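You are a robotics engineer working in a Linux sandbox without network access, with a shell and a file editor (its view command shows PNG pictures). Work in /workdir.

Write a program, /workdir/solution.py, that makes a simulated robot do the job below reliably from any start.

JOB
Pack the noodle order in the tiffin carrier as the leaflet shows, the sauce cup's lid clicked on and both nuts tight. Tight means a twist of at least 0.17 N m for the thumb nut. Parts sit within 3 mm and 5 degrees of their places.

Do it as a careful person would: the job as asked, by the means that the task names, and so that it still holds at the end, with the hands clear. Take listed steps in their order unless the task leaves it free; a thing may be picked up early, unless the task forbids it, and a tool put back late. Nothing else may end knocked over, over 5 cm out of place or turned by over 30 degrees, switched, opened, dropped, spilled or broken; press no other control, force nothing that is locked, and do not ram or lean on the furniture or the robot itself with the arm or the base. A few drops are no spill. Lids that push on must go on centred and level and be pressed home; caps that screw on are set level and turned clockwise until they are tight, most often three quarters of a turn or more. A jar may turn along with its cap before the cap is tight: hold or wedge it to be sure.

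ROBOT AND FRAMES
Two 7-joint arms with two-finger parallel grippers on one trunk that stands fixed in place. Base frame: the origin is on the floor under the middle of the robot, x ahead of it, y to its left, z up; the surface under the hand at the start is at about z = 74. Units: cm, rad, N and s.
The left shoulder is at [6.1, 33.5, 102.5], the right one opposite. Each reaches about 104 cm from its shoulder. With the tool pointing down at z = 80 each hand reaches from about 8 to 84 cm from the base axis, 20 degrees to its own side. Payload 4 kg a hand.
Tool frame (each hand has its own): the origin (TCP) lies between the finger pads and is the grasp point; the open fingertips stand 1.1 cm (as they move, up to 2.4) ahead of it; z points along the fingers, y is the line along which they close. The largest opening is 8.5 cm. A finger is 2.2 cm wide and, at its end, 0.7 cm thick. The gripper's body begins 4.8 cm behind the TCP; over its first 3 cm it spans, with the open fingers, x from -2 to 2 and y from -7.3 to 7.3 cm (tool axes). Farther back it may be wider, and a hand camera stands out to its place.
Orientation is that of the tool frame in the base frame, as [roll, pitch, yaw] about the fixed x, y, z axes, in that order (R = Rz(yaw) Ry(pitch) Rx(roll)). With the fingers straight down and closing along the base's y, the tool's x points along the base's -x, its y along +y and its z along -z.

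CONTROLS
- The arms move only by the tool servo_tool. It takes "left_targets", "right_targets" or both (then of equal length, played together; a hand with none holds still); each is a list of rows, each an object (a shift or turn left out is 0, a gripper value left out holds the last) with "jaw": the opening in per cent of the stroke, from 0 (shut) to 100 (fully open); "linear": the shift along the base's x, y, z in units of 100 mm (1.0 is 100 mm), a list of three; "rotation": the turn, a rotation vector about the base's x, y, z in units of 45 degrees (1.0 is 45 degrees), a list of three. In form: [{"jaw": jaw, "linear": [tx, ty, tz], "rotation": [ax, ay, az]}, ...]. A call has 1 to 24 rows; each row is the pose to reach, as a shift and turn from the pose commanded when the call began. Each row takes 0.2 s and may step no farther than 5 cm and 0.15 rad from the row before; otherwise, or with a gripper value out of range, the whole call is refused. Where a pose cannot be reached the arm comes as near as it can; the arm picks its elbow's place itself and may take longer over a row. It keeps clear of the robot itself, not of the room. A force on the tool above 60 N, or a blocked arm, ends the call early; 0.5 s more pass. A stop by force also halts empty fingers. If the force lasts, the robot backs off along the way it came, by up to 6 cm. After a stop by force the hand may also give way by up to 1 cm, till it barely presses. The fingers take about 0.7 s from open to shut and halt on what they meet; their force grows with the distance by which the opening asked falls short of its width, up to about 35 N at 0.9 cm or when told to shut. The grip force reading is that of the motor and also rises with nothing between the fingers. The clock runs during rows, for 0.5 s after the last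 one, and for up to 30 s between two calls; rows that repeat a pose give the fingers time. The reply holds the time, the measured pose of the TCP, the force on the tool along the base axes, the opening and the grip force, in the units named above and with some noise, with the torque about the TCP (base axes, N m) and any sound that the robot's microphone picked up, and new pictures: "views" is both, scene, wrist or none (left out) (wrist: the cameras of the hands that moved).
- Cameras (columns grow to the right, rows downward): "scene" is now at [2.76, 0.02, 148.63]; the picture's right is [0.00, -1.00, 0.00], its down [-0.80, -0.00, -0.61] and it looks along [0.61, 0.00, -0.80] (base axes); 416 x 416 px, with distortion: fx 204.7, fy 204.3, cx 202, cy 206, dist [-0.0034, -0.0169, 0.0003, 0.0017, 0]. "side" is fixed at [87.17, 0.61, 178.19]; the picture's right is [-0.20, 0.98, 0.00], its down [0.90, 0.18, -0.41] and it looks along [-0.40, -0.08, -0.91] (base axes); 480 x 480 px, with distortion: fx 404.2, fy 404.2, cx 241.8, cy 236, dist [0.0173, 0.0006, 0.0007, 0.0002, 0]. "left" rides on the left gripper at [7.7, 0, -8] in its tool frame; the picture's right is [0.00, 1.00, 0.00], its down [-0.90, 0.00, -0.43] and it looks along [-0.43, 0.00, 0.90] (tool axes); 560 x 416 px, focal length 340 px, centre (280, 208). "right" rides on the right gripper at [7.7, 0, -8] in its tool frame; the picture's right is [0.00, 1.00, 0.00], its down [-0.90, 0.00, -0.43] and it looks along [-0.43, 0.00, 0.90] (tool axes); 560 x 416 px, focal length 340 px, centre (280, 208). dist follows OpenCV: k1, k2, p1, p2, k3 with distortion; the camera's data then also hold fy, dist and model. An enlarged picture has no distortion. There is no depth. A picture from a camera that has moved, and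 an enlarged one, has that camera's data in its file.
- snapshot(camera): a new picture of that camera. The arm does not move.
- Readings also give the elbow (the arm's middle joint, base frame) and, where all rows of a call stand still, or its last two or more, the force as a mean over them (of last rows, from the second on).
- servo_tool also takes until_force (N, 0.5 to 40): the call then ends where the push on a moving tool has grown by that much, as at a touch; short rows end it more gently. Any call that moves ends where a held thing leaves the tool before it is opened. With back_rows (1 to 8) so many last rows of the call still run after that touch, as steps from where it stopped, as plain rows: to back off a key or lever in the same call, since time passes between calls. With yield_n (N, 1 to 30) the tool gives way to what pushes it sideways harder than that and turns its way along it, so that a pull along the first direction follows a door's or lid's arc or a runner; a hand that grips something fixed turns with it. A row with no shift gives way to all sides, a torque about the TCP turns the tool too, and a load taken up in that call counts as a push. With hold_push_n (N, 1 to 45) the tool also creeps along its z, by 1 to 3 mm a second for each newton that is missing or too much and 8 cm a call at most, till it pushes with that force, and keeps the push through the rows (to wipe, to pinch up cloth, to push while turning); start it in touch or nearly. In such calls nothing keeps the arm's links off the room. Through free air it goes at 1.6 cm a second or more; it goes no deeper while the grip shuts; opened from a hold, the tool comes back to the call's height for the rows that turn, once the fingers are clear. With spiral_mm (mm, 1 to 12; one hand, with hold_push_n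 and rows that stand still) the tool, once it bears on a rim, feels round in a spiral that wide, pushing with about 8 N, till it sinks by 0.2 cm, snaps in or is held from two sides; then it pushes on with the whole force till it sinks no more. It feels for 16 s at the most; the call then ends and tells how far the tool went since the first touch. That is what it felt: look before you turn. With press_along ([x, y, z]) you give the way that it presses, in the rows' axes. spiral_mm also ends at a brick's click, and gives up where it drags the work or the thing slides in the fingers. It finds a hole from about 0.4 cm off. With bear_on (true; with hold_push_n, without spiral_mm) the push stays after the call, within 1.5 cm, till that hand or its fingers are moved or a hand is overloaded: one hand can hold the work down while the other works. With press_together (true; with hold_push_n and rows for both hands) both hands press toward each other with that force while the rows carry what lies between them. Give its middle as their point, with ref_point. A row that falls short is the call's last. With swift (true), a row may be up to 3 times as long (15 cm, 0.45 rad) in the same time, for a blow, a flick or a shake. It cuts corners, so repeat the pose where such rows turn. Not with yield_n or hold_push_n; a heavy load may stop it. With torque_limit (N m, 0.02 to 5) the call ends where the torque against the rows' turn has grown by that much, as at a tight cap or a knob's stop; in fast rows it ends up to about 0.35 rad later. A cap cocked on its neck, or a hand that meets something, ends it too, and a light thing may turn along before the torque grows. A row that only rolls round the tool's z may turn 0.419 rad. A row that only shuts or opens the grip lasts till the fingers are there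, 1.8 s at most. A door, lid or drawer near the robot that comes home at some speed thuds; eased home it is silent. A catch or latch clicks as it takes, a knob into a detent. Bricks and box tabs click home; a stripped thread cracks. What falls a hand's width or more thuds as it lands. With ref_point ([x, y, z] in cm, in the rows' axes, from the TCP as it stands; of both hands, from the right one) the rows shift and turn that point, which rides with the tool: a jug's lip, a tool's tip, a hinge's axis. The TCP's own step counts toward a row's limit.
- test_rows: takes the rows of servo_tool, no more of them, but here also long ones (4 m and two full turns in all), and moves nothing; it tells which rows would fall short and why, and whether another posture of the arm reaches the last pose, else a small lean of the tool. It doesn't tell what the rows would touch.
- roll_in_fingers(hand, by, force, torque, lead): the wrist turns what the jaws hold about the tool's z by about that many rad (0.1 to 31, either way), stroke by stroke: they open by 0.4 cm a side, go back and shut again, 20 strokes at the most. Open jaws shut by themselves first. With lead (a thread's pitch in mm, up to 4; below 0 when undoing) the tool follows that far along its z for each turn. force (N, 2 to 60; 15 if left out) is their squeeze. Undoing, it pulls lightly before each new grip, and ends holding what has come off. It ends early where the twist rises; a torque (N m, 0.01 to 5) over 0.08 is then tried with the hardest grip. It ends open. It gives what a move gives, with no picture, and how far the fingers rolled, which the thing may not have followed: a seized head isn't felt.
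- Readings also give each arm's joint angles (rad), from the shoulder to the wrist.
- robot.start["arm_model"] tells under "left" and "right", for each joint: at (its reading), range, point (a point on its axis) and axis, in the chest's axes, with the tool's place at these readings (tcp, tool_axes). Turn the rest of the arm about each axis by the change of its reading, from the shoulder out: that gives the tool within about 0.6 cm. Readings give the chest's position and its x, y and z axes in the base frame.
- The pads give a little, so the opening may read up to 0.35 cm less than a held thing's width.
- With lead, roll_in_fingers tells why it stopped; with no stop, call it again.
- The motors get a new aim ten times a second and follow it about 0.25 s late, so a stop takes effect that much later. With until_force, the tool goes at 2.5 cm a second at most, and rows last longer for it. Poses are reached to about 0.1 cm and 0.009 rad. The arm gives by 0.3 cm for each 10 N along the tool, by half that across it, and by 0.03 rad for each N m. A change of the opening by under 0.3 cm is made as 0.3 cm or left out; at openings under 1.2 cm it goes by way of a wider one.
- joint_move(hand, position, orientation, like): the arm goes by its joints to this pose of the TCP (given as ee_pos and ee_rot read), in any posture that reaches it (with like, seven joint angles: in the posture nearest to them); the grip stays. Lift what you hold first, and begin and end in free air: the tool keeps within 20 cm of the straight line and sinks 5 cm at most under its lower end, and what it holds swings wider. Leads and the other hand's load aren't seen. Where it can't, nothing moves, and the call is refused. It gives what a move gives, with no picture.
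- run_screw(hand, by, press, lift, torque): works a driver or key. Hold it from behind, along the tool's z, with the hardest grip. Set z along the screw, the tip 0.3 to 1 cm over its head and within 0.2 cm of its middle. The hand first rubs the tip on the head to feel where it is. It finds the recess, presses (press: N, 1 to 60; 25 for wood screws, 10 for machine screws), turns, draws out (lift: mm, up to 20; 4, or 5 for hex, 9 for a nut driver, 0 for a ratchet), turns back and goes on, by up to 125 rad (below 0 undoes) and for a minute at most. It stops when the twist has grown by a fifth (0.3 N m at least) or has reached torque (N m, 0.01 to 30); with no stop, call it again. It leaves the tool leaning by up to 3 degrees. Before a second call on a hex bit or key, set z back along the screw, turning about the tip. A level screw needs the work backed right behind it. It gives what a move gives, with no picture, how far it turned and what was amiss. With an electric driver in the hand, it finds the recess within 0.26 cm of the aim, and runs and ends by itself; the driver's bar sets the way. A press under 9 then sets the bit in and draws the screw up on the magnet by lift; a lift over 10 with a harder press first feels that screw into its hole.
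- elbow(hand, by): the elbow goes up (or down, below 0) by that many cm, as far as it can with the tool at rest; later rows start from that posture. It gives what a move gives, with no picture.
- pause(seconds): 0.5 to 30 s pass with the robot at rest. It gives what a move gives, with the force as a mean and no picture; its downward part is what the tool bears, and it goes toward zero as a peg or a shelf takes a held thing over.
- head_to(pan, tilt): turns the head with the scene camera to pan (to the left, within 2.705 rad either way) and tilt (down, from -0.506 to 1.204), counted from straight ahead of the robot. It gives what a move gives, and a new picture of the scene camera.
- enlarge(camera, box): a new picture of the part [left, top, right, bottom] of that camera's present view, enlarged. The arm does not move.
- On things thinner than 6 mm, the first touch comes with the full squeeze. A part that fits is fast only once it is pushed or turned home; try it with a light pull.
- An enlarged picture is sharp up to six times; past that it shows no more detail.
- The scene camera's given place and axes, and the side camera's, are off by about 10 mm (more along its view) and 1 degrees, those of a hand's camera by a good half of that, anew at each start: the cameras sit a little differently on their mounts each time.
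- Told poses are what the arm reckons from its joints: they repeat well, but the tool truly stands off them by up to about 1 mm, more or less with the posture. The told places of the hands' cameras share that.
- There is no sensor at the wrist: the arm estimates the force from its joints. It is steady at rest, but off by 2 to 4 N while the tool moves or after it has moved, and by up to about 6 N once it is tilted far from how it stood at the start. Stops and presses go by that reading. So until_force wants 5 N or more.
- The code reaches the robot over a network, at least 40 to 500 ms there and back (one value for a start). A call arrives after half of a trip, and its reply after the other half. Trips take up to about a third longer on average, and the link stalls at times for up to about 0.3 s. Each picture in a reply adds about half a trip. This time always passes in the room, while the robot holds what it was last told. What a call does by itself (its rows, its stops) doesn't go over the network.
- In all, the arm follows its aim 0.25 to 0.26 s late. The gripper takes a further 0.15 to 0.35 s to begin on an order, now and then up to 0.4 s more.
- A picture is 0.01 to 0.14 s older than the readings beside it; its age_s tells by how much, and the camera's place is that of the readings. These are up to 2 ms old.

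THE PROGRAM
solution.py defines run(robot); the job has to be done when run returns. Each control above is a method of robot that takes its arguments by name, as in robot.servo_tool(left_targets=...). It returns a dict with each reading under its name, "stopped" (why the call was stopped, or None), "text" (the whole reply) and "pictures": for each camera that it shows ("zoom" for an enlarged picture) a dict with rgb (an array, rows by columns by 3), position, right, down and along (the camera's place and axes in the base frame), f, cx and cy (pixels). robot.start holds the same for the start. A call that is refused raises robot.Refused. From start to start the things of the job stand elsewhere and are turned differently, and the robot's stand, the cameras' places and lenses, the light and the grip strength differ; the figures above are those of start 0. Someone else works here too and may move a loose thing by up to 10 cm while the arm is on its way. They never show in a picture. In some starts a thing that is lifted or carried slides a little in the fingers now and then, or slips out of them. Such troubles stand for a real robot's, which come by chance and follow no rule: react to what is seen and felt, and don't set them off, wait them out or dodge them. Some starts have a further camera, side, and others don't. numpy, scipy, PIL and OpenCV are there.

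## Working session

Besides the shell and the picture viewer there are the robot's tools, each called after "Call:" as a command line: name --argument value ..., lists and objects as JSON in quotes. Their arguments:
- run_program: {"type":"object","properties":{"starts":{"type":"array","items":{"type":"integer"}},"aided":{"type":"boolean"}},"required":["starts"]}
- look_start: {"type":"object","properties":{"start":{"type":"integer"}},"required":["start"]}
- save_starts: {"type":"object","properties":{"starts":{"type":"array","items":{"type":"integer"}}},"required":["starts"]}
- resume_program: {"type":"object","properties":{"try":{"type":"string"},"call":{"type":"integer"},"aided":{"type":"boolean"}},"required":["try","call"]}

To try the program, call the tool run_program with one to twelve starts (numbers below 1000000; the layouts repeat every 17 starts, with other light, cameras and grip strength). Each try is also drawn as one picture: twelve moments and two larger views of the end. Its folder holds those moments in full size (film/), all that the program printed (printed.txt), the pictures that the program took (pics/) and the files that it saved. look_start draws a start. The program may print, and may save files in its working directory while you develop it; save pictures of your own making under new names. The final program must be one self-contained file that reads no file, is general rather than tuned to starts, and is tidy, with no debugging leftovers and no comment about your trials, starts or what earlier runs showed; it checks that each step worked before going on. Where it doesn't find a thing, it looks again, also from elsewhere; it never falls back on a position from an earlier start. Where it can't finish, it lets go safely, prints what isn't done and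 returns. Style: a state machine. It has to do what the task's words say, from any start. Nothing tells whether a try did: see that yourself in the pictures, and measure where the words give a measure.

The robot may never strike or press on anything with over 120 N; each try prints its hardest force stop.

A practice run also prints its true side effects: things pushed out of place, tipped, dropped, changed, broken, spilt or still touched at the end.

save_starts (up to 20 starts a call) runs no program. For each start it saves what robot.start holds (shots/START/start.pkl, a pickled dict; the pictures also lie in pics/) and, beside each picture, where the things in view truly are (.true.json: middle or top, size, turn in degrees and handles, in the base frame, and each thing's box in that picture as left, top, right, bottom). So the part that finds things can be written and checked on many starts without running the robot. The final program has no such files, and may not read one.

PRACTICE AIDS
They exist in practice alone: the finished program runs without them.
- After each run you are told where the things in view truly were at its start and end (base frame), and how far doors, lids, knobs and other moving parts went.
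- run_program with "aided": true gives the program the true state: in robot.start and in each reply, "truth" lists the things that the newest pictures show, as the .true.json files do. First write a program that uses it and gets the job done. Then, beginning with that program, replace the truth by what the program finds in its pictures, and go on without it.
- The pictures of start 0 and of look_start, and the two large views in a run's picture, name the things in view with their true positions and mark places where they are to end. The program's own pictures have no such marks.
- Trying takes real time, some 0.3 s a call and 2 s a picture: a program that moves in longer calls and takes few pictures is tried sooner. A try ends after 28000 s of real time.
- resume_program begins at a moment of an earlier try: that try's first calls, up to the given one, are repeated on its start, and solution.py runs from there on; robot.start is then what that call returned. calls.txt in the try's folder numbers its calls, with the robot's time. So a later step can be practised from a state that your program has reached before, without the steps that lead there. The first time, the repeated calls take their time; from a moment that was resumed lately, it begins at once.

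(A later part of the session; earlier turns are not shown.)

```bash
cd /workdir; ls; ls dev dev/src dev/src_old; wc -l dev/src/*; cat dev/build.py; cat dev/src/00* 2>/dev/null; cat dev/src/05_debug.py dev/src/10_math.py dev/src/15_hull.py
```

```text
dev
pics
runs
shots
solution.py
start0
dev:
G.pkl
G2.pkl
G_cam.pkl
G_ee.pkl
G_eepos.pkl
base.py
build.py
c1.py
c2.py
c3.py
c4.py
c5.py
col.py
d1.py
data.py
dims.py
g1.py
g2.py
g3.py
g4.py
g5.py
grip1.py
kin.py
lab.py
leaf.py
lg.sh
mont.py
mounts.pkl
mounts2.pkl
mounts3.pkl
off.py
src
src_old
t_cal.py
t_data.py
t_mech.py
t_n2.py
t_nut.py
t_q.py
tab.py
v1.py
vw.py

dev/src:
05_debug.py
10_math.py
15_hull.py
20_arm.py
25_outline.py
30_view.py
35_mount.py
40_parts.py
50_find.py
60_plan.py

dev/src_old:
05_debug.py
10_math.py
20_arm.py
30_view.py
40_parts.py
60_plan.py
   20 dev/src/05_debug.py
  115 dev/src/10_math.py
   77 dev/src/15_hull.py
  185 dev/src/20_arm.py
   66 dev/src/25_outline.py
  207 dev/src/30_view.py
   64 dev/src/35_mount.py
  177 dev/src/40_parts.py
   83 dev/src/50_find.py
   80 dev/src/60_plan.py
 1074 total
import sys,glob,re
# build.py [final] [test.py]
final='final' in sys.argv
extra=[a for a in sys.argv[1:] if a.endswith('.py')]
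s=''.join(open(f).read() for f in sorted(glob.glob('/workdir/dev/src/*.py'))+extra)
if final:
    s='\n'.join(l for l in s.split('\n') if not l.rstrip().endswith('#D'))
    s=re.sub(r'\n{4,}','\n\n\n',s).strip('\n')+'\n'
open('/workdir/solution.py','w').write(s)
compile(s,'solution.py','exec')
import pickle, time as _time  #D
import numpy as _np  #D
_np.set_printoptions(precision=2, suppress=True, linewidth=170)  #D
_LOG = open('log.txt', 'w')  #D
_NOW = [0.0, 0]  #D
_PICS = []  #D
_TRUTH = {}  #D
def dbg(*a):  #D
    print('%4d %6.1f' % (_NOW[1], _NOW[0]), *a, file=_LOG); _LOG.flush()  #D
def _note(name, r):  #D
    _NOW[1] += 1  #D
    _NOW[0] = r.get('time', _NOW[0])  #D
    if r.get('truth'): _TRUTH['now'] = r['truth']  #D
    return ' | '.join(l for l in r['text'].split('\n') if not (l.startswith(('time:', 'left_', 'right_', 'chest', 'head pan')) or 'joints allow' in l))  #D
_TAG = ['']  #D
def _keep(view, side):  #D
    with open('views.pkl', 'ab') as f:  #D
        import cv2  #D
        pickle.dump(dict(call=_NOW[1], tag=_TAG[0], png=cv2.imencode('.png', view.rgb)[1], f=view.f, c=view.centre, side=side, opening=view.opening,  #D
                         tool=(view.tool.p, view.tool.R), mount=(view.mount.p, view.mount.R), truth=_TRUTH.get('now')), f)  #D
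import itertools
import math

import cv2
import numpy as np
from scipy.spatial.transform import Rotation

# ---------------------------------------------------------------- poses

UP = np.array([0.0, 0.0, 1.0])
DOWN = np.diag([-1.0, 1.0, -1.0])      # tool axes with the fingers down, at yaw 0
TURN = 2 * math.pi
rad = math.radians


def vec(*values):
    return np.array(values, float)


def norm(v):
    return float(np.linalg.norm(v))


def unit(v):
    return v / np.maximum(np.linalg.norm(v, axis=-1, keepdims=True), 1e-9)


def wrap(angle, period=TURN):
    return (angle + period / 2) % period - period / 2


def heading(angle):
    return vec(math.cos(angle), math.sin(angle), 0)


def bearing(v):
    return math.atan2(v[1], v[0])


def turned(rotvec):
    return cv2.Rodrigues(np.array(rotvec, float))[0]


def rotvec_of(R):
    return Rotation.from_matrix(R).as_rotvec()


def rz(angle):
    return turned([0, 0, angle])


def lean_between(a, b):
    """The shortest turn, as a rotation vector, that takes direction a to b."""
    axis = np.cross(a, b)
    return unit(axis) * math.atan2(norm(axis), float(a @ b))


class Pose:
    """A rigid placement: origin p and axes R (columns)."""

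    def __init__(self, p, R=None):
        self.p = np.array(p, float)
        self.R = np.eye(3) if R is None else R

    def __matmul__(self, other):
        return Pose(self.p + self.R @ other.p, self.R @ other.R)

    def __call__(self, points):
        return np.asarray(points, float) @ self.R.T + self.p

    def inv(self):
        return Pose(-self.R.T @ self.p, self.R.T)

    def moved(self, shift):
        return Pose(self.p + shift, self.R)

    def up(self, height):
        return self.moved(height * UP)

    def at_height(self, z):
        return self.up(z - self.p[2])

    @property
    def yaw(self):
        return bearing(self.R[:, 0])

    @property
    def tilt(self):
        return math.acos(min(1.0, max(-1.0, self.R[2, 2])))

    def __repr__(self):  #D
        return '<%.2f %.2f %.2f yaw %.1f tilt %.1f>' % (*self.p, math.degrees(self.yaw), math.degrees(self.tilt))  #D


def upright(p, yaw=0.0):
    return Pose(p, rz(yaw))


def tool_pose(p, yaw, lean=(0, 0, 0)):
    return Pose(p, turned(lean) @ rz(yaw) @ DOWN)


def yaw_and_lean(pose):
    """Splits a tool pose into a turn about the vertical and a lean off it."""
    lean = lean_between(-UP, pose.R[:, 2])
    return bearing((turned(-lean) @ pose.R @ DOWN)[:, 0]), lean


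class Setback(Exception):
    """A step did not go as planned and has to be begun anew."""


class GiveUp(Exception):
    """The job cannot be finished."""



# ---------------------------------------------------------------- solids
#
# A hull is an array with one row for each block: its middle, its half sizes and the radius
# by which its upright edges are rounded.

SIDES = (1, -1)
STROKE = 8.52


def block(low, high, rounding=0.0):
    low, high = np.minimum(low, high), np.maximum(low, high)
    return np.r_[(low + high) / 2, (high - low) / 2, rounding]


def puck(radius, low, high, x=0.0):
    return block((x - radius, -radius, low), (x + radius, radius, high), radius)


def skin_of(hull, spacing=1.3):
    """Points on the faces of these blocks."""
    points = []
    for row in hull:
        half = row[3:6]
        grid = np.array(list(itertools.product(*(np.linspace(-h, h, math.ceil(2 * h / spacing) + 1) for h in half))))
        grid = grid[(abs(grid) == half).any(1)]
        if row[6]:
            grid[:, :2] *= (abs(grid[:, :2]).max(1) / np.maximum(np.linalg.norm(grid[:, :2], axis=1), 1e-6))[:, None]
        points.append(grid + row[:3])
    return np.vstack(points)


def gap(hull, pose, points):
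    """The least distance, up to 4 cm, from the points to the hull at this pose."""
    local = pose.inv()(points)
    low, high = (hull[:, :3] - hull[:, 3:6]).min(0) - 4, (hull[:, :3] + hull[:, 3:6]).max(0) + 4
    local = local[((local > low) & (local < high)).all(1)]
    if not len(local):
        return 4.0
    beyond = abs(local[:, None] - hull[:, :3]) - hull[:, 3:6]
    corner = beyond[..., :2] + hull[:, 6:]
    across = np.linalg.norm(np.maximum(corner, 0), axis=-1) + np.minimum(corner.max(-1), 0) - hull[:, 6]
    outside = np.hypot(np.maximum(across, 0), np.maximum(beyond[..., 2], 0))
    return min(4.0, float((outside + np.minimum(np.maximum(across, beyond[..., 2]), 0)).min()))


def lowest(hull, pose):
    """The height of the hull's lowest corner."""
    return float((pose(hull[:, :3])[:, 2] - hull[:, 3:6] @ abs(pose.R[2])).min())


def tips_ahead(opening):
    """How far the fingertips stand ahead of the TCP."""
    return float(np.interp(opening, [0, 1.7, 4.3, 6.5, STROKE], [2.44, 2.44, 2.22, 1.78, 1.1]))


def finger_hull(opening):
    """The fingers and their knuckles, in tool axes."""
    half, tip = opening / 2, tips_ahead(opening)
    hull = []
    for s in SIDES:
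        for depth, inner, outer, back, front in (
                (1.1, half, half + 0.7, tip - 0.7, tip), (1.1, half, half + 1.35, tip - 4.2, tip - 0.7),
                (1.45, half, half + 2.9, tip - 5.0, tip - 4.15), (1.45, half, min(half + 4.2, 7.4), -5, tip - 4.8),
                (1.45, half, 7.4, -10, -4.8)):
            hull.append(block((-depth, s * inner, back), (depth, s * outer, front)))
    return np.array(hull)


def gripper_hull(opening):
    """The fingers with the gripper's body, its cameras and the wrist, in tool axes."""
    inner = opening / 2 + 2
    return np.vstack([finger_hull(opening), block((-2, -inner, -10), (2, inner, -4)), puck(3.9, -22, -9.8),
                      puck(4.8, -36, -22), block((-5.4, -1.6, -12.2), (-3.0, 1.6, -8.1)),
                      block((6.2, -1.25, -11.6), (9.8, 1.25, -8.0)), block((3.5, -0.6, -12.6), (7.0, 0.6, -10)),
                      block((0, -4.5, -17.2), (7.9, 4.5, -14.1))])
```

```bash
cd /workdir; cat dev/src/20_arm.py dev/src/25_outline.py
```

```text
# ---------------------------------------------------------------- the arms

WRIST = 30.95            # from the wrist's centre to the TCP
UPPER_ARM, FOREARM = 42.08, 31.43
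CAMERA = Pose([7.69, 0, -8.0], np.array([[0, -0.9027, -0.4302], [1, 0, 0], [0, -0.4302, 0.9027]]))
PICTURE = (560, 416)
FOCAL = 340.1
FIELD = vec(*PICTURE) / 2 / FOCAL


class Arm:
    """One arm with its gripper and hand camera."""

    def __init__(self, robot, side):
        self.robot, self.side = robot, side
        self.sign = 1 if side == 'left' else -1
        self.shoulder = vec(6.0, self.sign * 33.5, 102.5)
        self.mount = CAMERA
        self.read(robot.start)

    def read(self, reply):
        def get(name):
            return reply[self.side + '_' + name]
        self.reply = reply
        self.pose = Pose(get('ee_pos'), Rotation.from_euler('xyz', get('ee_rot')).as_matrix())
        self.force = vec(*reply.get(self.side + '_mean force', get('wrist_force')))
        self.torque = vec(*get('torque'))
        self.opening = get('opening')
        self.joints = get('joint angles')
        self.elbow = vec(*get('elbow'))
        return reply

    def call(self, control, **arguments):
        try:
            reply = getattr(self.robot, control)(**arguments)
        except self.robot.Refused as refusal:
            dbg('REFUSED', control, refusal)  #D
            raise Setback('%s was refused: %s' % (control, refusal))
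        _x = _note(control, reply)  #D
        self.read(reply)
        _y, _l = yaw_and_lean(self.pose)  #D
        dbg(self.side[0], control[:5], self.pose.p, 'yaw %.1f' % math.degrees(_y), 'lean', np.degrees(_l[:2]), 'F', self.force, 'Tz %.2f' % self.torque[2], 'op', self.opening, reply[self.side + '_gripper_force'], 'q467 %.2f %.2f %.2f sw %.0f' % (self.joints[3], self.joints[5], self.joints[6], math.degrees(self.swivel())), _x.replace('the force on the tool changed by as much as was asked; the commanded pose now lies on the row\'s line, as far along as the tool got', 'TOUCH'))  #D
        return reply

    # ---- what the arm can reach

    def wrist_of(self, pose):
        return pose.p - WRIST * pose.R[:, 2] - self.shoulder

    def wound_yaw(self, pose):
        """The tool's yaw, counted in the one turn that the last joint covers."""
        azimuth = bearing(self.wrist_of(pose))
        return azimuth + (yaw_and_lean(pose)[0] - azimuth) % TURN

    def stretch(self, pose):
        """How much farther the arm could reach at this pose."""
        distance = norm(self.wrist_of(pose))
        return min(72.9 - distance, distance - 30)

    def margin(self, pose):
        """Room left at this pose before a joint's end, in cm of reach (10 degrees count as 2 cm)."""
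        wrist, spare = self.wrist_of(pose), self.stretch(pose)
        if spare < 0:
            return spare
        distance = norm(wrist)
        bend = math.acos((distance ** 2 + FOREARM ** 2 - UPPER_ARM ** 2) / (2 * distance * FOREARM))
        elevation = math.asin(wrist[2] / distance) - bend
        forearm = heading(bearing(wrist)) * math.cos(elevation) + UP * math.sin(elevation)
        pitch_room = 2.0 - math.acos(float(forearm @ pose.R[:, 2]))
        roll_room = math.pi - 0.25 - abs(self.wound_yaw(pose) - bearing(wrist) - math.pi)
        return min(spare, 11.5 * pitch_room, 11.5 * roll_room)

    def swivel(self):
        """How far the elbow has swung aside from straight up."""
        axis = unit(self.wrist_of(self.pose))
        elbow = self.elbow - self.shoulder
        top = unit(UP - axis * axis[2])
        return math.atan2(elbow @ np.cross(axis, top), elbow @ top)

    def raise_elbow(self):
        axis = unit(self.wrist_of(self.pose))
        elbow = self.elbow - self.shoulder
        radius = norm(elbow - axis * (elbow @ axis))
        sunk = radius * (1 - math.cos(self.swivel()))
        if sunk > 1.5:
            self.call('elbow', hand=self.side, by=sunk)

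    # ---- moves

    def yaw_now(self):
        guess = bearing(self.wrist_of(self.pose)) + math.pi - self.sign * self.joints[6]
        return guess + wrap(yaw_and_lean(self.pose)[0] - guess)

    def play(self, poses, jaw=None, **options):
        """One call that runs through these poses."""
        rows = [{'linear': list((q.p - self.pose.p) / 10),
                 'rotation': list(rotvec_of(q.R @ self.pose.R.T) / (math.pi / 4))} for q in poses]
        if jaw is not None:
            rows[0]['jaw'] = min(100.0, max(0.0, 100 * jaw / STROKE))
        return self.call('servo_tool', **{self.side + '_targets': rows}, **options)

    def path(self, goals, step, turn, wind):
        """Rows along straight lines through the goals."""
        rows, p = [], self.pose.p
        yaw, lean = self.yaw_now(), yaw_and_lean(self.pose)[1]
        for goal in goals:
            goal_yaw, goal_lean = yaw_and_lean(goal)
            goal_yaw = yaw + wrap(goal_yaw - yaw)
            if wind and norm(goal.R - (rows[-1] if rows else self.pose).R) > 0.05:
                goal_yaw = self.wound_yaw(goal)
            angle = math.hypot(goal_yaw - yaw, norm(goal_lean - lean)) * 1.04
            count = max(1, math.ceil(max(norm(goal.p - p) / step, angle / turn)))
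            for share in np.arange(1, count + 1) / count:
                rows.append(tool_pose(p + share * (goal.p - p), yaw + share * (goal_yaw - yaw),
                                      lean + share * (goal_lean - lean)))
            p, yaw, lean = goal.p, goal_yaw, goal_lean
        return rows

    def move(self, *goals, step=4.0, turn=0.135, jaw=None, rest=0, wind=True):
        """Goes through free air; a stop or a shortfall is a setback."""
        rows = self.path(goals, step, turn, wind)
        rows += rows[-1:] * rest
        while rows:
            size = math.ceil(len(rows) / math.ceil(len(rows) / 24))
            part, rows = rows[:size], rows[size:]
            reply = self.play(part, jaw)
            jaw = None
            if not reply['stopped'] and not self.stands_at(part[-1]):
                reply = self.play(self.path(part[-1:], min(step, 2.0), turn, False))
            if reply['stopped']:
                raise Setback('the %s arm was stopped: %s' % (self.side, reply['stopped']))
            if not self.stands_at(part[-1]):
                raise Setback('the %s arm fell short' % self.side)

    def stands_at(self, goal):
        return norm(self.pose.p - goal.p) < 0.6 and norm(rotvec_of(self.pose.R @ goal.R.T)) < 0.04

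    def settle(self, goal, point=(0, 0, 0), within=0.03, angle=0.003):
        """Trims the pose until the given point of the tool stands where it should."""
        for _ in range(4):
            dbg('   settle', self.pose(point) - goal(point), rotvec_of(self.pose.R @ goal.R.T) * 1000)  #D
            if norm(self.pose(point) - goal(point)) < within and norm(rotvec_of(self.pose.R @ goal.R.T)) < angle:
                return
            self.move(goal, step=1.0, rest=1, wind=False)

    def grip(self, opening, rest=3):
        self.play([self.pose] * rest, opening)
        return self.opening

    def still(self):
        """The force on the tool at rest."""
        self.call('pause', seconds=0.5)
        return self.force.copy()

    # ---- pictures

    def view_of(self, picture):
        view = View(picture, self.pose, self.mount, self.opening)
        _keep(view, self.side)  #D
        return view

    def snapshot(self):
        reply = self.robot.snapshot(camera=self.side)
        _note('snapshot', reply)  #D
        return self.view_of(reply['pictures'][self.side])

    def pixels(self, points):
        q = (self.pose @ self.mount).inv()(points)
        return vec(*PICTURE) / 2 + FOCAL * q[..., :2] / np.maximum(q[..., 2:], 0.1)

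    def enlarge(self, centre, width):
        width = min(max(width, PICTURE[0] / 6), PICTURE[0])
        half = vec(*PICTURE) * width / PICTURE[0] / 2
        centre = np.clip(centre, half, vec(*PICTURE) - half)
        reply = self.robot.enlarge(camera=self.side, box=[int(round(v)) for v in (*(centre - half), *(centre + half))])
        _note('enlarge', reply)  #D
        return self.view_of(reply['pictures']['zoom'])

    def zoom(self, points, border=8):
        """An enlarged picture that just holds these points."""
        pixels = np.clip(self.pixels(points), 0, PICTURE)
        low, high = pixels.min(0) - border, pixels.max(0) + border
        return self.enlarge((low + high) / 2, max((high - low) * vec(1, PICTURE[0] / PICTURE[1])))



# ---------------------------------------------------------------- outlines
#
# An outline is a function of the eye's place, in the thing's axes. It gives an array with one row
# for each sample of an edge: its point, its tangent and its polarity (1: brighter on the outer
# side, -1: darker there, 0: either).

def ring(centre, radius, count, polarity=0):
    angle = (np.arange(count) + 0.5) * TURN / count
    cos, sin, zero = np.cos(angle), np.sin(angle), np.zeros(count)
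    return np.c_[np.array(centre) + radius * np.c_[cos, sin, zero], -sin, cos, zero, zero + polarity]


def line(a, b, count, polarity=0):
    a, b = vec(*a), vec(*b)
    share = (np.arange(count)[:, None] + 0.5) / count
    return np.c_[a + share * (b - a), np.tile(unit(b - a), (count, 1)), np.full(count, polarity)]


def shifted(edges, *shift):
    return edges + np.r_[shift, 0, 0, 0, 0]


def flank(edges, radius, eye):
    """One side of a tube round these edges."""
    return np.c_[edges[:, :3] + radius * unit(np.cross(edges[:, :3] - eye, edges[:, 3:6])), edges[:, 3:]]


def lathe(profile, count, eye, polarity=0):
    """The silhouette of a round convex body; its profile lists radii and heights from the bottom up."""
    profile, edges = np.array(profile), ring((0, 0, 0), 1, count, polarity)
    widening, rise = np.diff(profile, axis=0).T
    shown = ((edges[:, :2] @ eye[:2])[:, None] - profile[:-1, 0]) * rise > (eye[2] - profile[:-1, 1]) * widening
    radius, height = profile[np.c_[shown, np.ones(count)].argmax(1)].T
    return np.c_[edges[:, :2] * radius[:, None], height, edges[:, 3:]]


def oval(radius, height):
    return [(radius * math.sin(a), height * (1 - math.cos(a)) / 2) for a in np.linspace(0.2, 2.9, 20)]


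def tab(side, inner, outer, half_width, top, thickness, count, eye):
    """The three free edges of a flat tab on the x axis, with the lower edges that show."""
    corners = [(side * x, side * y, top) for x, y in
               ((inner, -half_width), (outer, -half_width), (outer, half_width), (inner, half_width))]
    edges = np.vstack([line(a, b, count) for a, b in zip(corners, corners[1:])])
    facing = (unit(eye - edges[:, :3]) * np.cross(edges[:, 3:6], UP)).sum(1) > 0.15
    return np.vstack([edges, shifted(edges[facing], 0, 0, -thickness)])


def behind_drum(points, eye, radius, top):
    """Which points an upright drum at the origin hides from an eye above it."""
    ray = eye - points
    rise = np.clip((top - points[:, 2]) / np.maximum(ray[:, 2], 1e-6), 0, 1)
    nearest = -(points[:, :2] * ray[:, :2]).sum(1) / np.maximum((ray[:, :2] ** 2).sum(1), 1e-9)
    passing = points[:, :2] + np.clip(nearest, 0, rise)[:, None] * ray[:, :2]
    return (points[:, 2] < top) & (np.linalg.norm(passing, axis=1) < radius)


def behind_rod(points, eye, a, b, radius):
    """Which points a thick rod from a to b hides."""
    beads = np.linspace(a, b, 9) - eye
    sight = points - eye
    apart = np.linalg.norm(np.cross(beads, unit(sight)[:, None]), axis=2)
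    return (apart < radius).any(1)
```

```bash
cd /workdir; cat dev/src/30_view.py dev/src/35_mount.py
```

```text
# ---------------------------------------------------------------- pictures

class View:
    """A picture of a hand's camera, with the pose and the opening of that hand."""

    def __init__(self, picture, tool, mount, opening):
        self.rgb = np.ascontiguousarray(picture['rgb'])
        self.f, self.centre = picture['f'], vec(picture['cx'], picture['cy']) - 0.5
        self.tool, self.mount, self.opening = tool, mount, opening
        self.log = cv2.GaussianBlur(np.log(self.rgb.astype(np.float32) + 25), (0, 0), 0.7)
        self.maps = {}
        self.clear = np.pad(np.ones(np.array(self.rgb.shape[:2]) - 6, np.float32), 3)
        if opening is not None:
            self.cover(finger_hull(opening), tool)

    @property
    def camera(self):
        return self.tool @ self.mount

    def pixels(self, local):
        return self.centre + self.f * local[..., :2] / np.maximum(local[..., 2:], 0.5)

    def project(self, points):
        return self.pixels(self.camera.inv()(points))

    def sample(self, image, pixels):
        return cv2.remap(image, pixels.astype(np.float32), None, cv2.INTER_LINEAR)

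    def shows(self, points):
        return self.sample(self.clear, self.project(points)[None])[0] > 0.5

    def cover(self, hull, pose):
        """Leaves out the part of the picture that this hull fills."""
        for row in hull:
            corners = self.project(pose(skin_of([row + vec(0, 0, 0, 0.08, 0.08, 0.08, 0)], 1.5 if row[6] else 20)))
            cv2.fillConvexPoly(self.clear, cv2.convexHull(corners.round().astype(np.int32)), 0)
        self.maps = {}
        return self

    def grain(self, blur):
        """Which way the edges run at each pixel, as a doubled angle, spread over about so many pixels."""
        level = round(2 * math.log2(max(blur, 1)))
        if level not in self.maps:
            dx, dy = (cv2.Sobel(self.log, -1, a, b, scale=1 / 8) for a, b in ((1, 0), (0, 1)))
            xx, yy, xy = (dx * dx).sum(2), (dy * dy).sum(2), (dx * dy).sum(2)
            grain = np.dstack([xx - yy, 2 * xy]) * (self.clear / (xx + yy + 0.025 ** 2))[..., None]
            spread = 2 ** (level / 2)
            self.maps[level] = np.dstack([cv2.GaussianBlur(grain, (0, 0), spread) * math.hypot(1, spread / 1.5),
                                          self.clear])
        return self.maps[level]

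    def tone(self):
        """Red over green, blue over green and brightness at each pixel, compared with the table's."""
        if 'tone' not in self.maps:
            red, green, blue = cv2.split(self.log)
            tone = np.dstack([red - green, blue - green, green])
            table = TABLETOP[self.shows(TABLETOP)]
            samples = self.sample(tone, self.project(table)[None])[0] if len(table) > 20 else tone[self.clear > 0]
            self.maps['tone'] = tone - np.median(samples, axis=0)
        return self.maps['tone']

    def likeness(self, colour):
        """How much each pixel is of this colour."""
        if colour not in self.maps:
            middle, spread = COLOURS[colour]
            likeness = np.clip((1.6 - (abs(self.tone() - middle) / spread).max(2)) / 0.6, 0, 1)
            self.maps[colour] = np.dstack([likeness.astype(np.float32) * self.clear, self.clear])
        return self.maps[colour]

    def contrast(self, pixels, normals, polarity, offsets):
        """The strength of an edge at these offsets, half a pixel apart, along each normal."""
        steps = np.r_[offsets[0] - 0.5, offsets, offsets[-1] + 0.5]
        centres = pixels[:, None] + steps[:, None] * normals[:, None]
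        along = 1.5 * np.c_[-normals[:, 1], normals[:, 0]][:, None]
        profile = sum(self.sample(self.log, centres + k * along) for k in (-1, 0, 1)) / 3
        slope = profile[:, 2:] - profile[:, :-2]
        wrong = (polarity[:, None] * slope.sum(2) < 0) | (self.sample(self.clear, centres[:, 1:-1]) < 1)
        return np.where(wrong, 0, np.linalg.norm(slope, axis=2))


def nudged(pose, frame, step):
    """The pose after a step: a shift along and a turn about the frame's axes."""
    return frame @ Pose(step[:3], turned(step[3:])) @ frame.inv() @ pose


def lattice(extent, spacing, *directions):
    """Steps that shift along the directions, up to the extent either way."""
    ticks = np.arange(-extent, extent + spacing / 2, spacing)
    shifts = np.array(list(itertools.product(ticks, repeat=len(directions)))) @ np.array(directions)
    return np.c_[shifts, 0 * shifts]


def evidence(jobs, pose, steps, blur, frame=None, patches=()):
    """How well the views bear a thing out at each of these steps from the pose, give or take blur (cm).

    jobs holds pairs of an outline and a view, patches pairs of points on the thing and their colour.
    """
    frame = frame or Pose(pose.p)
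    turns = frame.R @ Rotation.from_rotvec(steps[:, 3:]).as_matrix() @ frame.R.T
    axes, origins = turns @ pose.R, frame(steps[:, :3]) + turns @ (pose.p - frame.p)
    total, weight = np.zeros(len(steps)), np.full(len(steps), 0.3)
    for outline, view in jobs:
        camera = view.camera
        edges = outline(pose.inv()(camera.p))
        seen_at = camera.inv()(origins)
        extent = np.linalg.norm(edges[:, :3], axis=1).max()
        near = (abs(seen_at[:, :2]) - extent < (seen_at[:, 2:] + extent) * FIELD).all(1)
        if not near.any():
            continue
        into_camera, seen_at = axes[near].transpose(0, 2, 1) @ camera.R, seen_at[near, None]
        points, tangents = edges[:, :3] @ into_camera + seen_at, edges[:, 3:6] @ into_camera
        u, v = np.moveaxis(unit(tangents[..., :2] * points[..., 2:] - points[..., :2] * tangents[..., 2:]), 2, 0)
        grain = view.sample(view.grain(blur * view.f / max(5, np.median(points[:, 0, 2]))), view.pixels(points))
        share = grain[..., 2].mean(1)
        score = (np.minimum(grain[..., 0] * (v * v - u * u) - 2 * grain[..., 1] * u * v, 1) * grain[..., 2]).mean(1)
        for spots, colour in patches:
            like, shown = view.sample(view.likeness(colour), view.pixels(spots @ into_camera + seen_at)).mean(1).T
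            score = np.maximum(score, 0) * (0.1 + 0.9 * like / np.maximum(shown, 0.3))
        total[near] += score * share
        weight[near] += share ** 2
    return total / weight


def search(jobs, pose, slack, blurs, frame=None, patches=(), count=300):
    """Tries many poses within the slack (cm, rad), ever closer round the best. Gives the pose and its evidence."""
    frame = frame or Pose(pose.p)
    slack = np.maximum(vec(*slack), 1e-7)
    dice = np.random.default_rng(0)
    best, spread, score = np.zeros(6), slack, np.zeros(1)
    for blur in blurs:
        steps = best + spread * np.r_[np.zeros((1, 6)), dice.normal(size=(count, 6))]
        score = evidence(jobs, pose, steps, blur, frame, patches)
        order = np.argsort(0.01 * ((steps / slack) ** 2).sum(1) - score)
        best, score = steps[order[0]], score[order[0]]
        spread = 0.3 * spread + 0.7 * np.sqrt(((steps[order[1:count // 20]] - best) ** 2).mean(0))
    return nudged(pose, frame, best), float(score)


class Trace:
    """An outline laid over a view, each sample matched to the likeliest edge within reach (cm)."""

    def __init__(self, outline, pose, view, reach):
        camera = view.camera
        edges = outline(pose.inv()(camera.p))
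        edges = edges[view.shows(pose(edges[:, :3]))]
        self.view, self.points, self.polarity = view, pose(edges[:, :3]), edges[:, 6]
        self.pixels = view.project(self.points)
        if len(edges):
            outward = np.cross(self.points - camera.p, edges[:, 3:6] @ pose.R.T) @ camera.R
            outward /= np.linalg.norm(outward[:, :2], axis=1, keepdims=True)
            scale = view.f / camera.inv()(self.points)[:, 2]
            span = reach * float(np.median(scale)) + 1.5
            self.gain = scale[:, None] * outward @ camera.R.T
            self.miss, strength = self.match(outward[:, :2], span)
            self.trust = np.clip((strength - 0.012) / 0.05, 0, 1)
            self.spread = np.full(len(edges), max(0.6, span / 5))
            self.borne_out = (abs(self.miss) < 0.8 + 0.02 * scale) & (strength > 0.03)

    def match(self, normals, span):
        offsets = np.arange(-math.ceil(span), math.ceil(span) + 0.1, 0.5)
        strength = self.view.contrast(self.pixels, normals, self.polarity, offsets)
        middle = strength[:, 1:-1]
        peaks = np.where((middle >= strength[:, :-2]) & (middle > strength[:, 2:]), middle, 0)
        best = (np.sqrt(peaks) * np.exp(-(offsets[1:-1] / span) ** 2)).argmax(1)
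        before, top, after = (strength[np.arange(len(best)), best + k] for k in range(3))
        shift = 0.25 * (before - after) / np.minimum(before - 2 * top + after, -1e-6)
        return offsets[best + 1] + np.clip(shift, -0.5, 0.5), peaks[np.arange(len(best)), best]

    def rows(self, frame):
        """How far each sample moves in the picture for a step in the frame's axes."""
        return np.c_[self.gain @ frame.R, np.cross(self.points - frame.p, self.gain) @ frame.R]


def traces_of(jobs, pose, reach):
    traces = [Trace(outline, pose, view, reach) for outline, view in jobs]
    return [trace for trace in traces if len(trace.points) > 3]


def support(traces):
    """The share of the samples that lies on edges."""
    return float(np.concatenate([t.borne_out for t in traces]).mean()) if traces else 0.0


def robust_step(traces, rows, slack, so_far):
    """The change of the unknowns that brings most samples onto their edges."""
    rows, slack = np.vstack(rows), np.maximum(vec(*slack), 1e-7)
    miss, trust, spread = (np.concatenate([getattr(t, name) for t in traces]) for name in ('miss', 'trust', 'spread'))
    step = np.zeros(len(slack))
    for softness in (3, 2, 1, 1, 1):
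        weight = trust / (1 + ((miss - rows @ step) / (softness * spread)) ** 2) ** 2 / (2 * spread) ** 2
        step = np.linalg.solve(rows.T @ (rows * weight[:, None]) + np.diag(slack ** -2),
                               rows.T @ (weight * miss) - so_far / slack ** 2)
    return step


def fit(jobs, pose, slack, reaches, frame=None):
    """Draws a thing's outlines onto the edges nearby. Gives the pose and its support."""
    frame = frame or Pose(pose.p)
    so_far, traces = np.zeros(6), []
    for reach in reaches:
        traces = traces_of(jobs, pose, reach)
        if traces:
            step = robust_step(traces, [t.rows(frame) for t in traces], slack, so_far)
            pose, frame, so_far = nudged(pose, frame, step), frame.moved(frame.R @ step[:3]), so_far + step
    return pose, support(traces)


# ---------------------------------------------------------------- the cameras' mounts

def pad_outline(shut):
    """The edges of the light strips on the finger pads, in tool axes."""
    half, top = (0.07, -1.34) if shut else (4.41, -2.65)
    edges = []
    for s in SIDES:
        inner, outer = s * half, s * (half + 0.5)
        edges += [line((1.1, inner, top + 0.1), (1.1, inner, top + 3.1), 24, s),
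                  line((1.1, outer, top + 0.2), (1.1, outer, top + 2.3), 18, -s),
                  line((1.1, inner + s * 0.08, top), (1.1, outer - s * 0.08, top), 10, -s)]
        if shut:
            edges.append(line((1.1, outer + s * 0.05, top + 2.54), (1.1, outer + s * 0.35, top + 2.54), 10, -s))
        else:
            edges.append(line((1.1, inner - s * 0.25, top - 0.31), (1.1, inner + s * 0.05, top - 0.31), 6, -s))
    edges = np.vstack(edges)
    return lambda eye: edges


def best_shift(jobs, pose, shifts, blur):
    """The shift, each half of the outline on edges of its own polarity, that suits the views best."""
    score = np.zeros(len(shifts))
    for outline, view in jobs:
        edges = outline(None)
        points = pose(edges[:, :3])
        scale = view.f / norm(points.mean(0) - view.camera.p)
        normals = blur * scale * unit((np.cross(points - view.camera.p, edges[:, 3:6] @ pose.R.T) @ view.camera.R)[:, :2])
        pixels = view.project(points + shifts[:, None, :3])
        image = cv2.GaussianBlur(view.log.mean(2), (0, 0), 0.6 * blur * scale)
        slope = edges[:, 6] * (view.sample(image, pixels + normals) - view.sample(image, pixels - normals))
        shown = view.sample(view.clear, pixels + 2 * normals) * view.sample(view.clear, pixels - 2 * normals)
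        score += (np.sqrt(np.clip(slope, 0, 0.3)) * shown).mean(1)
    return pose.moved(shifts[score.argmax(), :3])


def mount_from_pads(shut_view, open_views):
    """How the camera sits on the hand, from where it sees the finger pads."""
    tool = shut_view.tool
    for view in open_views:
        view.tool = tool
    jobs = [(pad_outline(True), shut_view)] + [(pad_outline(False), view) for view in open_views]
    across, along = tool.R[:, 1], tool.R @ unit(vec(1.1, 0, 0) - CAMERA.p)
    pads = best_shift(jobs[:1], tool, lattice(1.6, 0.04, across, np.cross(across, along)), 0.05)
    pads = best_shift(jobs[1:], pads, lattice(1.6, 0.04, unit(pads((1.1, 0, 0)) - shut_view.camera.p)), 0.08)
    pads, share = fit(jobs, pads, [1, 1, 1, 0.03, 0.03, 0.03], [0.25, 0.2, 0.15, 0.1, 0.05, 0.03, 0.02])
    return pads.inv() @ shut_view.camera, jobs, share


def refined_mount(mount, pad_jobs, jobs, pose):
    """Adds views of a thing at rest from several sides, which settle the camera's tilt."""
    so_far, traces = np.zeros(12), []
    slack = [0.3] * 3 + [0.02] * 3 + [2, 2, 0.15, 0, 0, 0.3]
    for reach in (0.6, 0.4, 0.3, 0.2, 0.12, 0.08, 0.05, 0.04):
        for _, view in jobs + pad_jobs:
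            view.mount = mount
        pads = traces_of(pad_jobs, pad_jobs[0][1].tool, min(reach, 0.15))
        traces = traces_of(jobs, pose, reach)
        rows = [np.c_[-t.rows(t.view.tool), t.rows(Pose(pose.p)) * (t in traces)] for t in pads + traces]
        step = robust_step(pads + traces, rows, slack, so_far)
        mount, pose = nudged(mount, Pose((0, 0, 0)), step[:6]), nudged(pose, Pose(pose.p), step[6:])
        so_far += step
    return mount, pose, support(traces)
```

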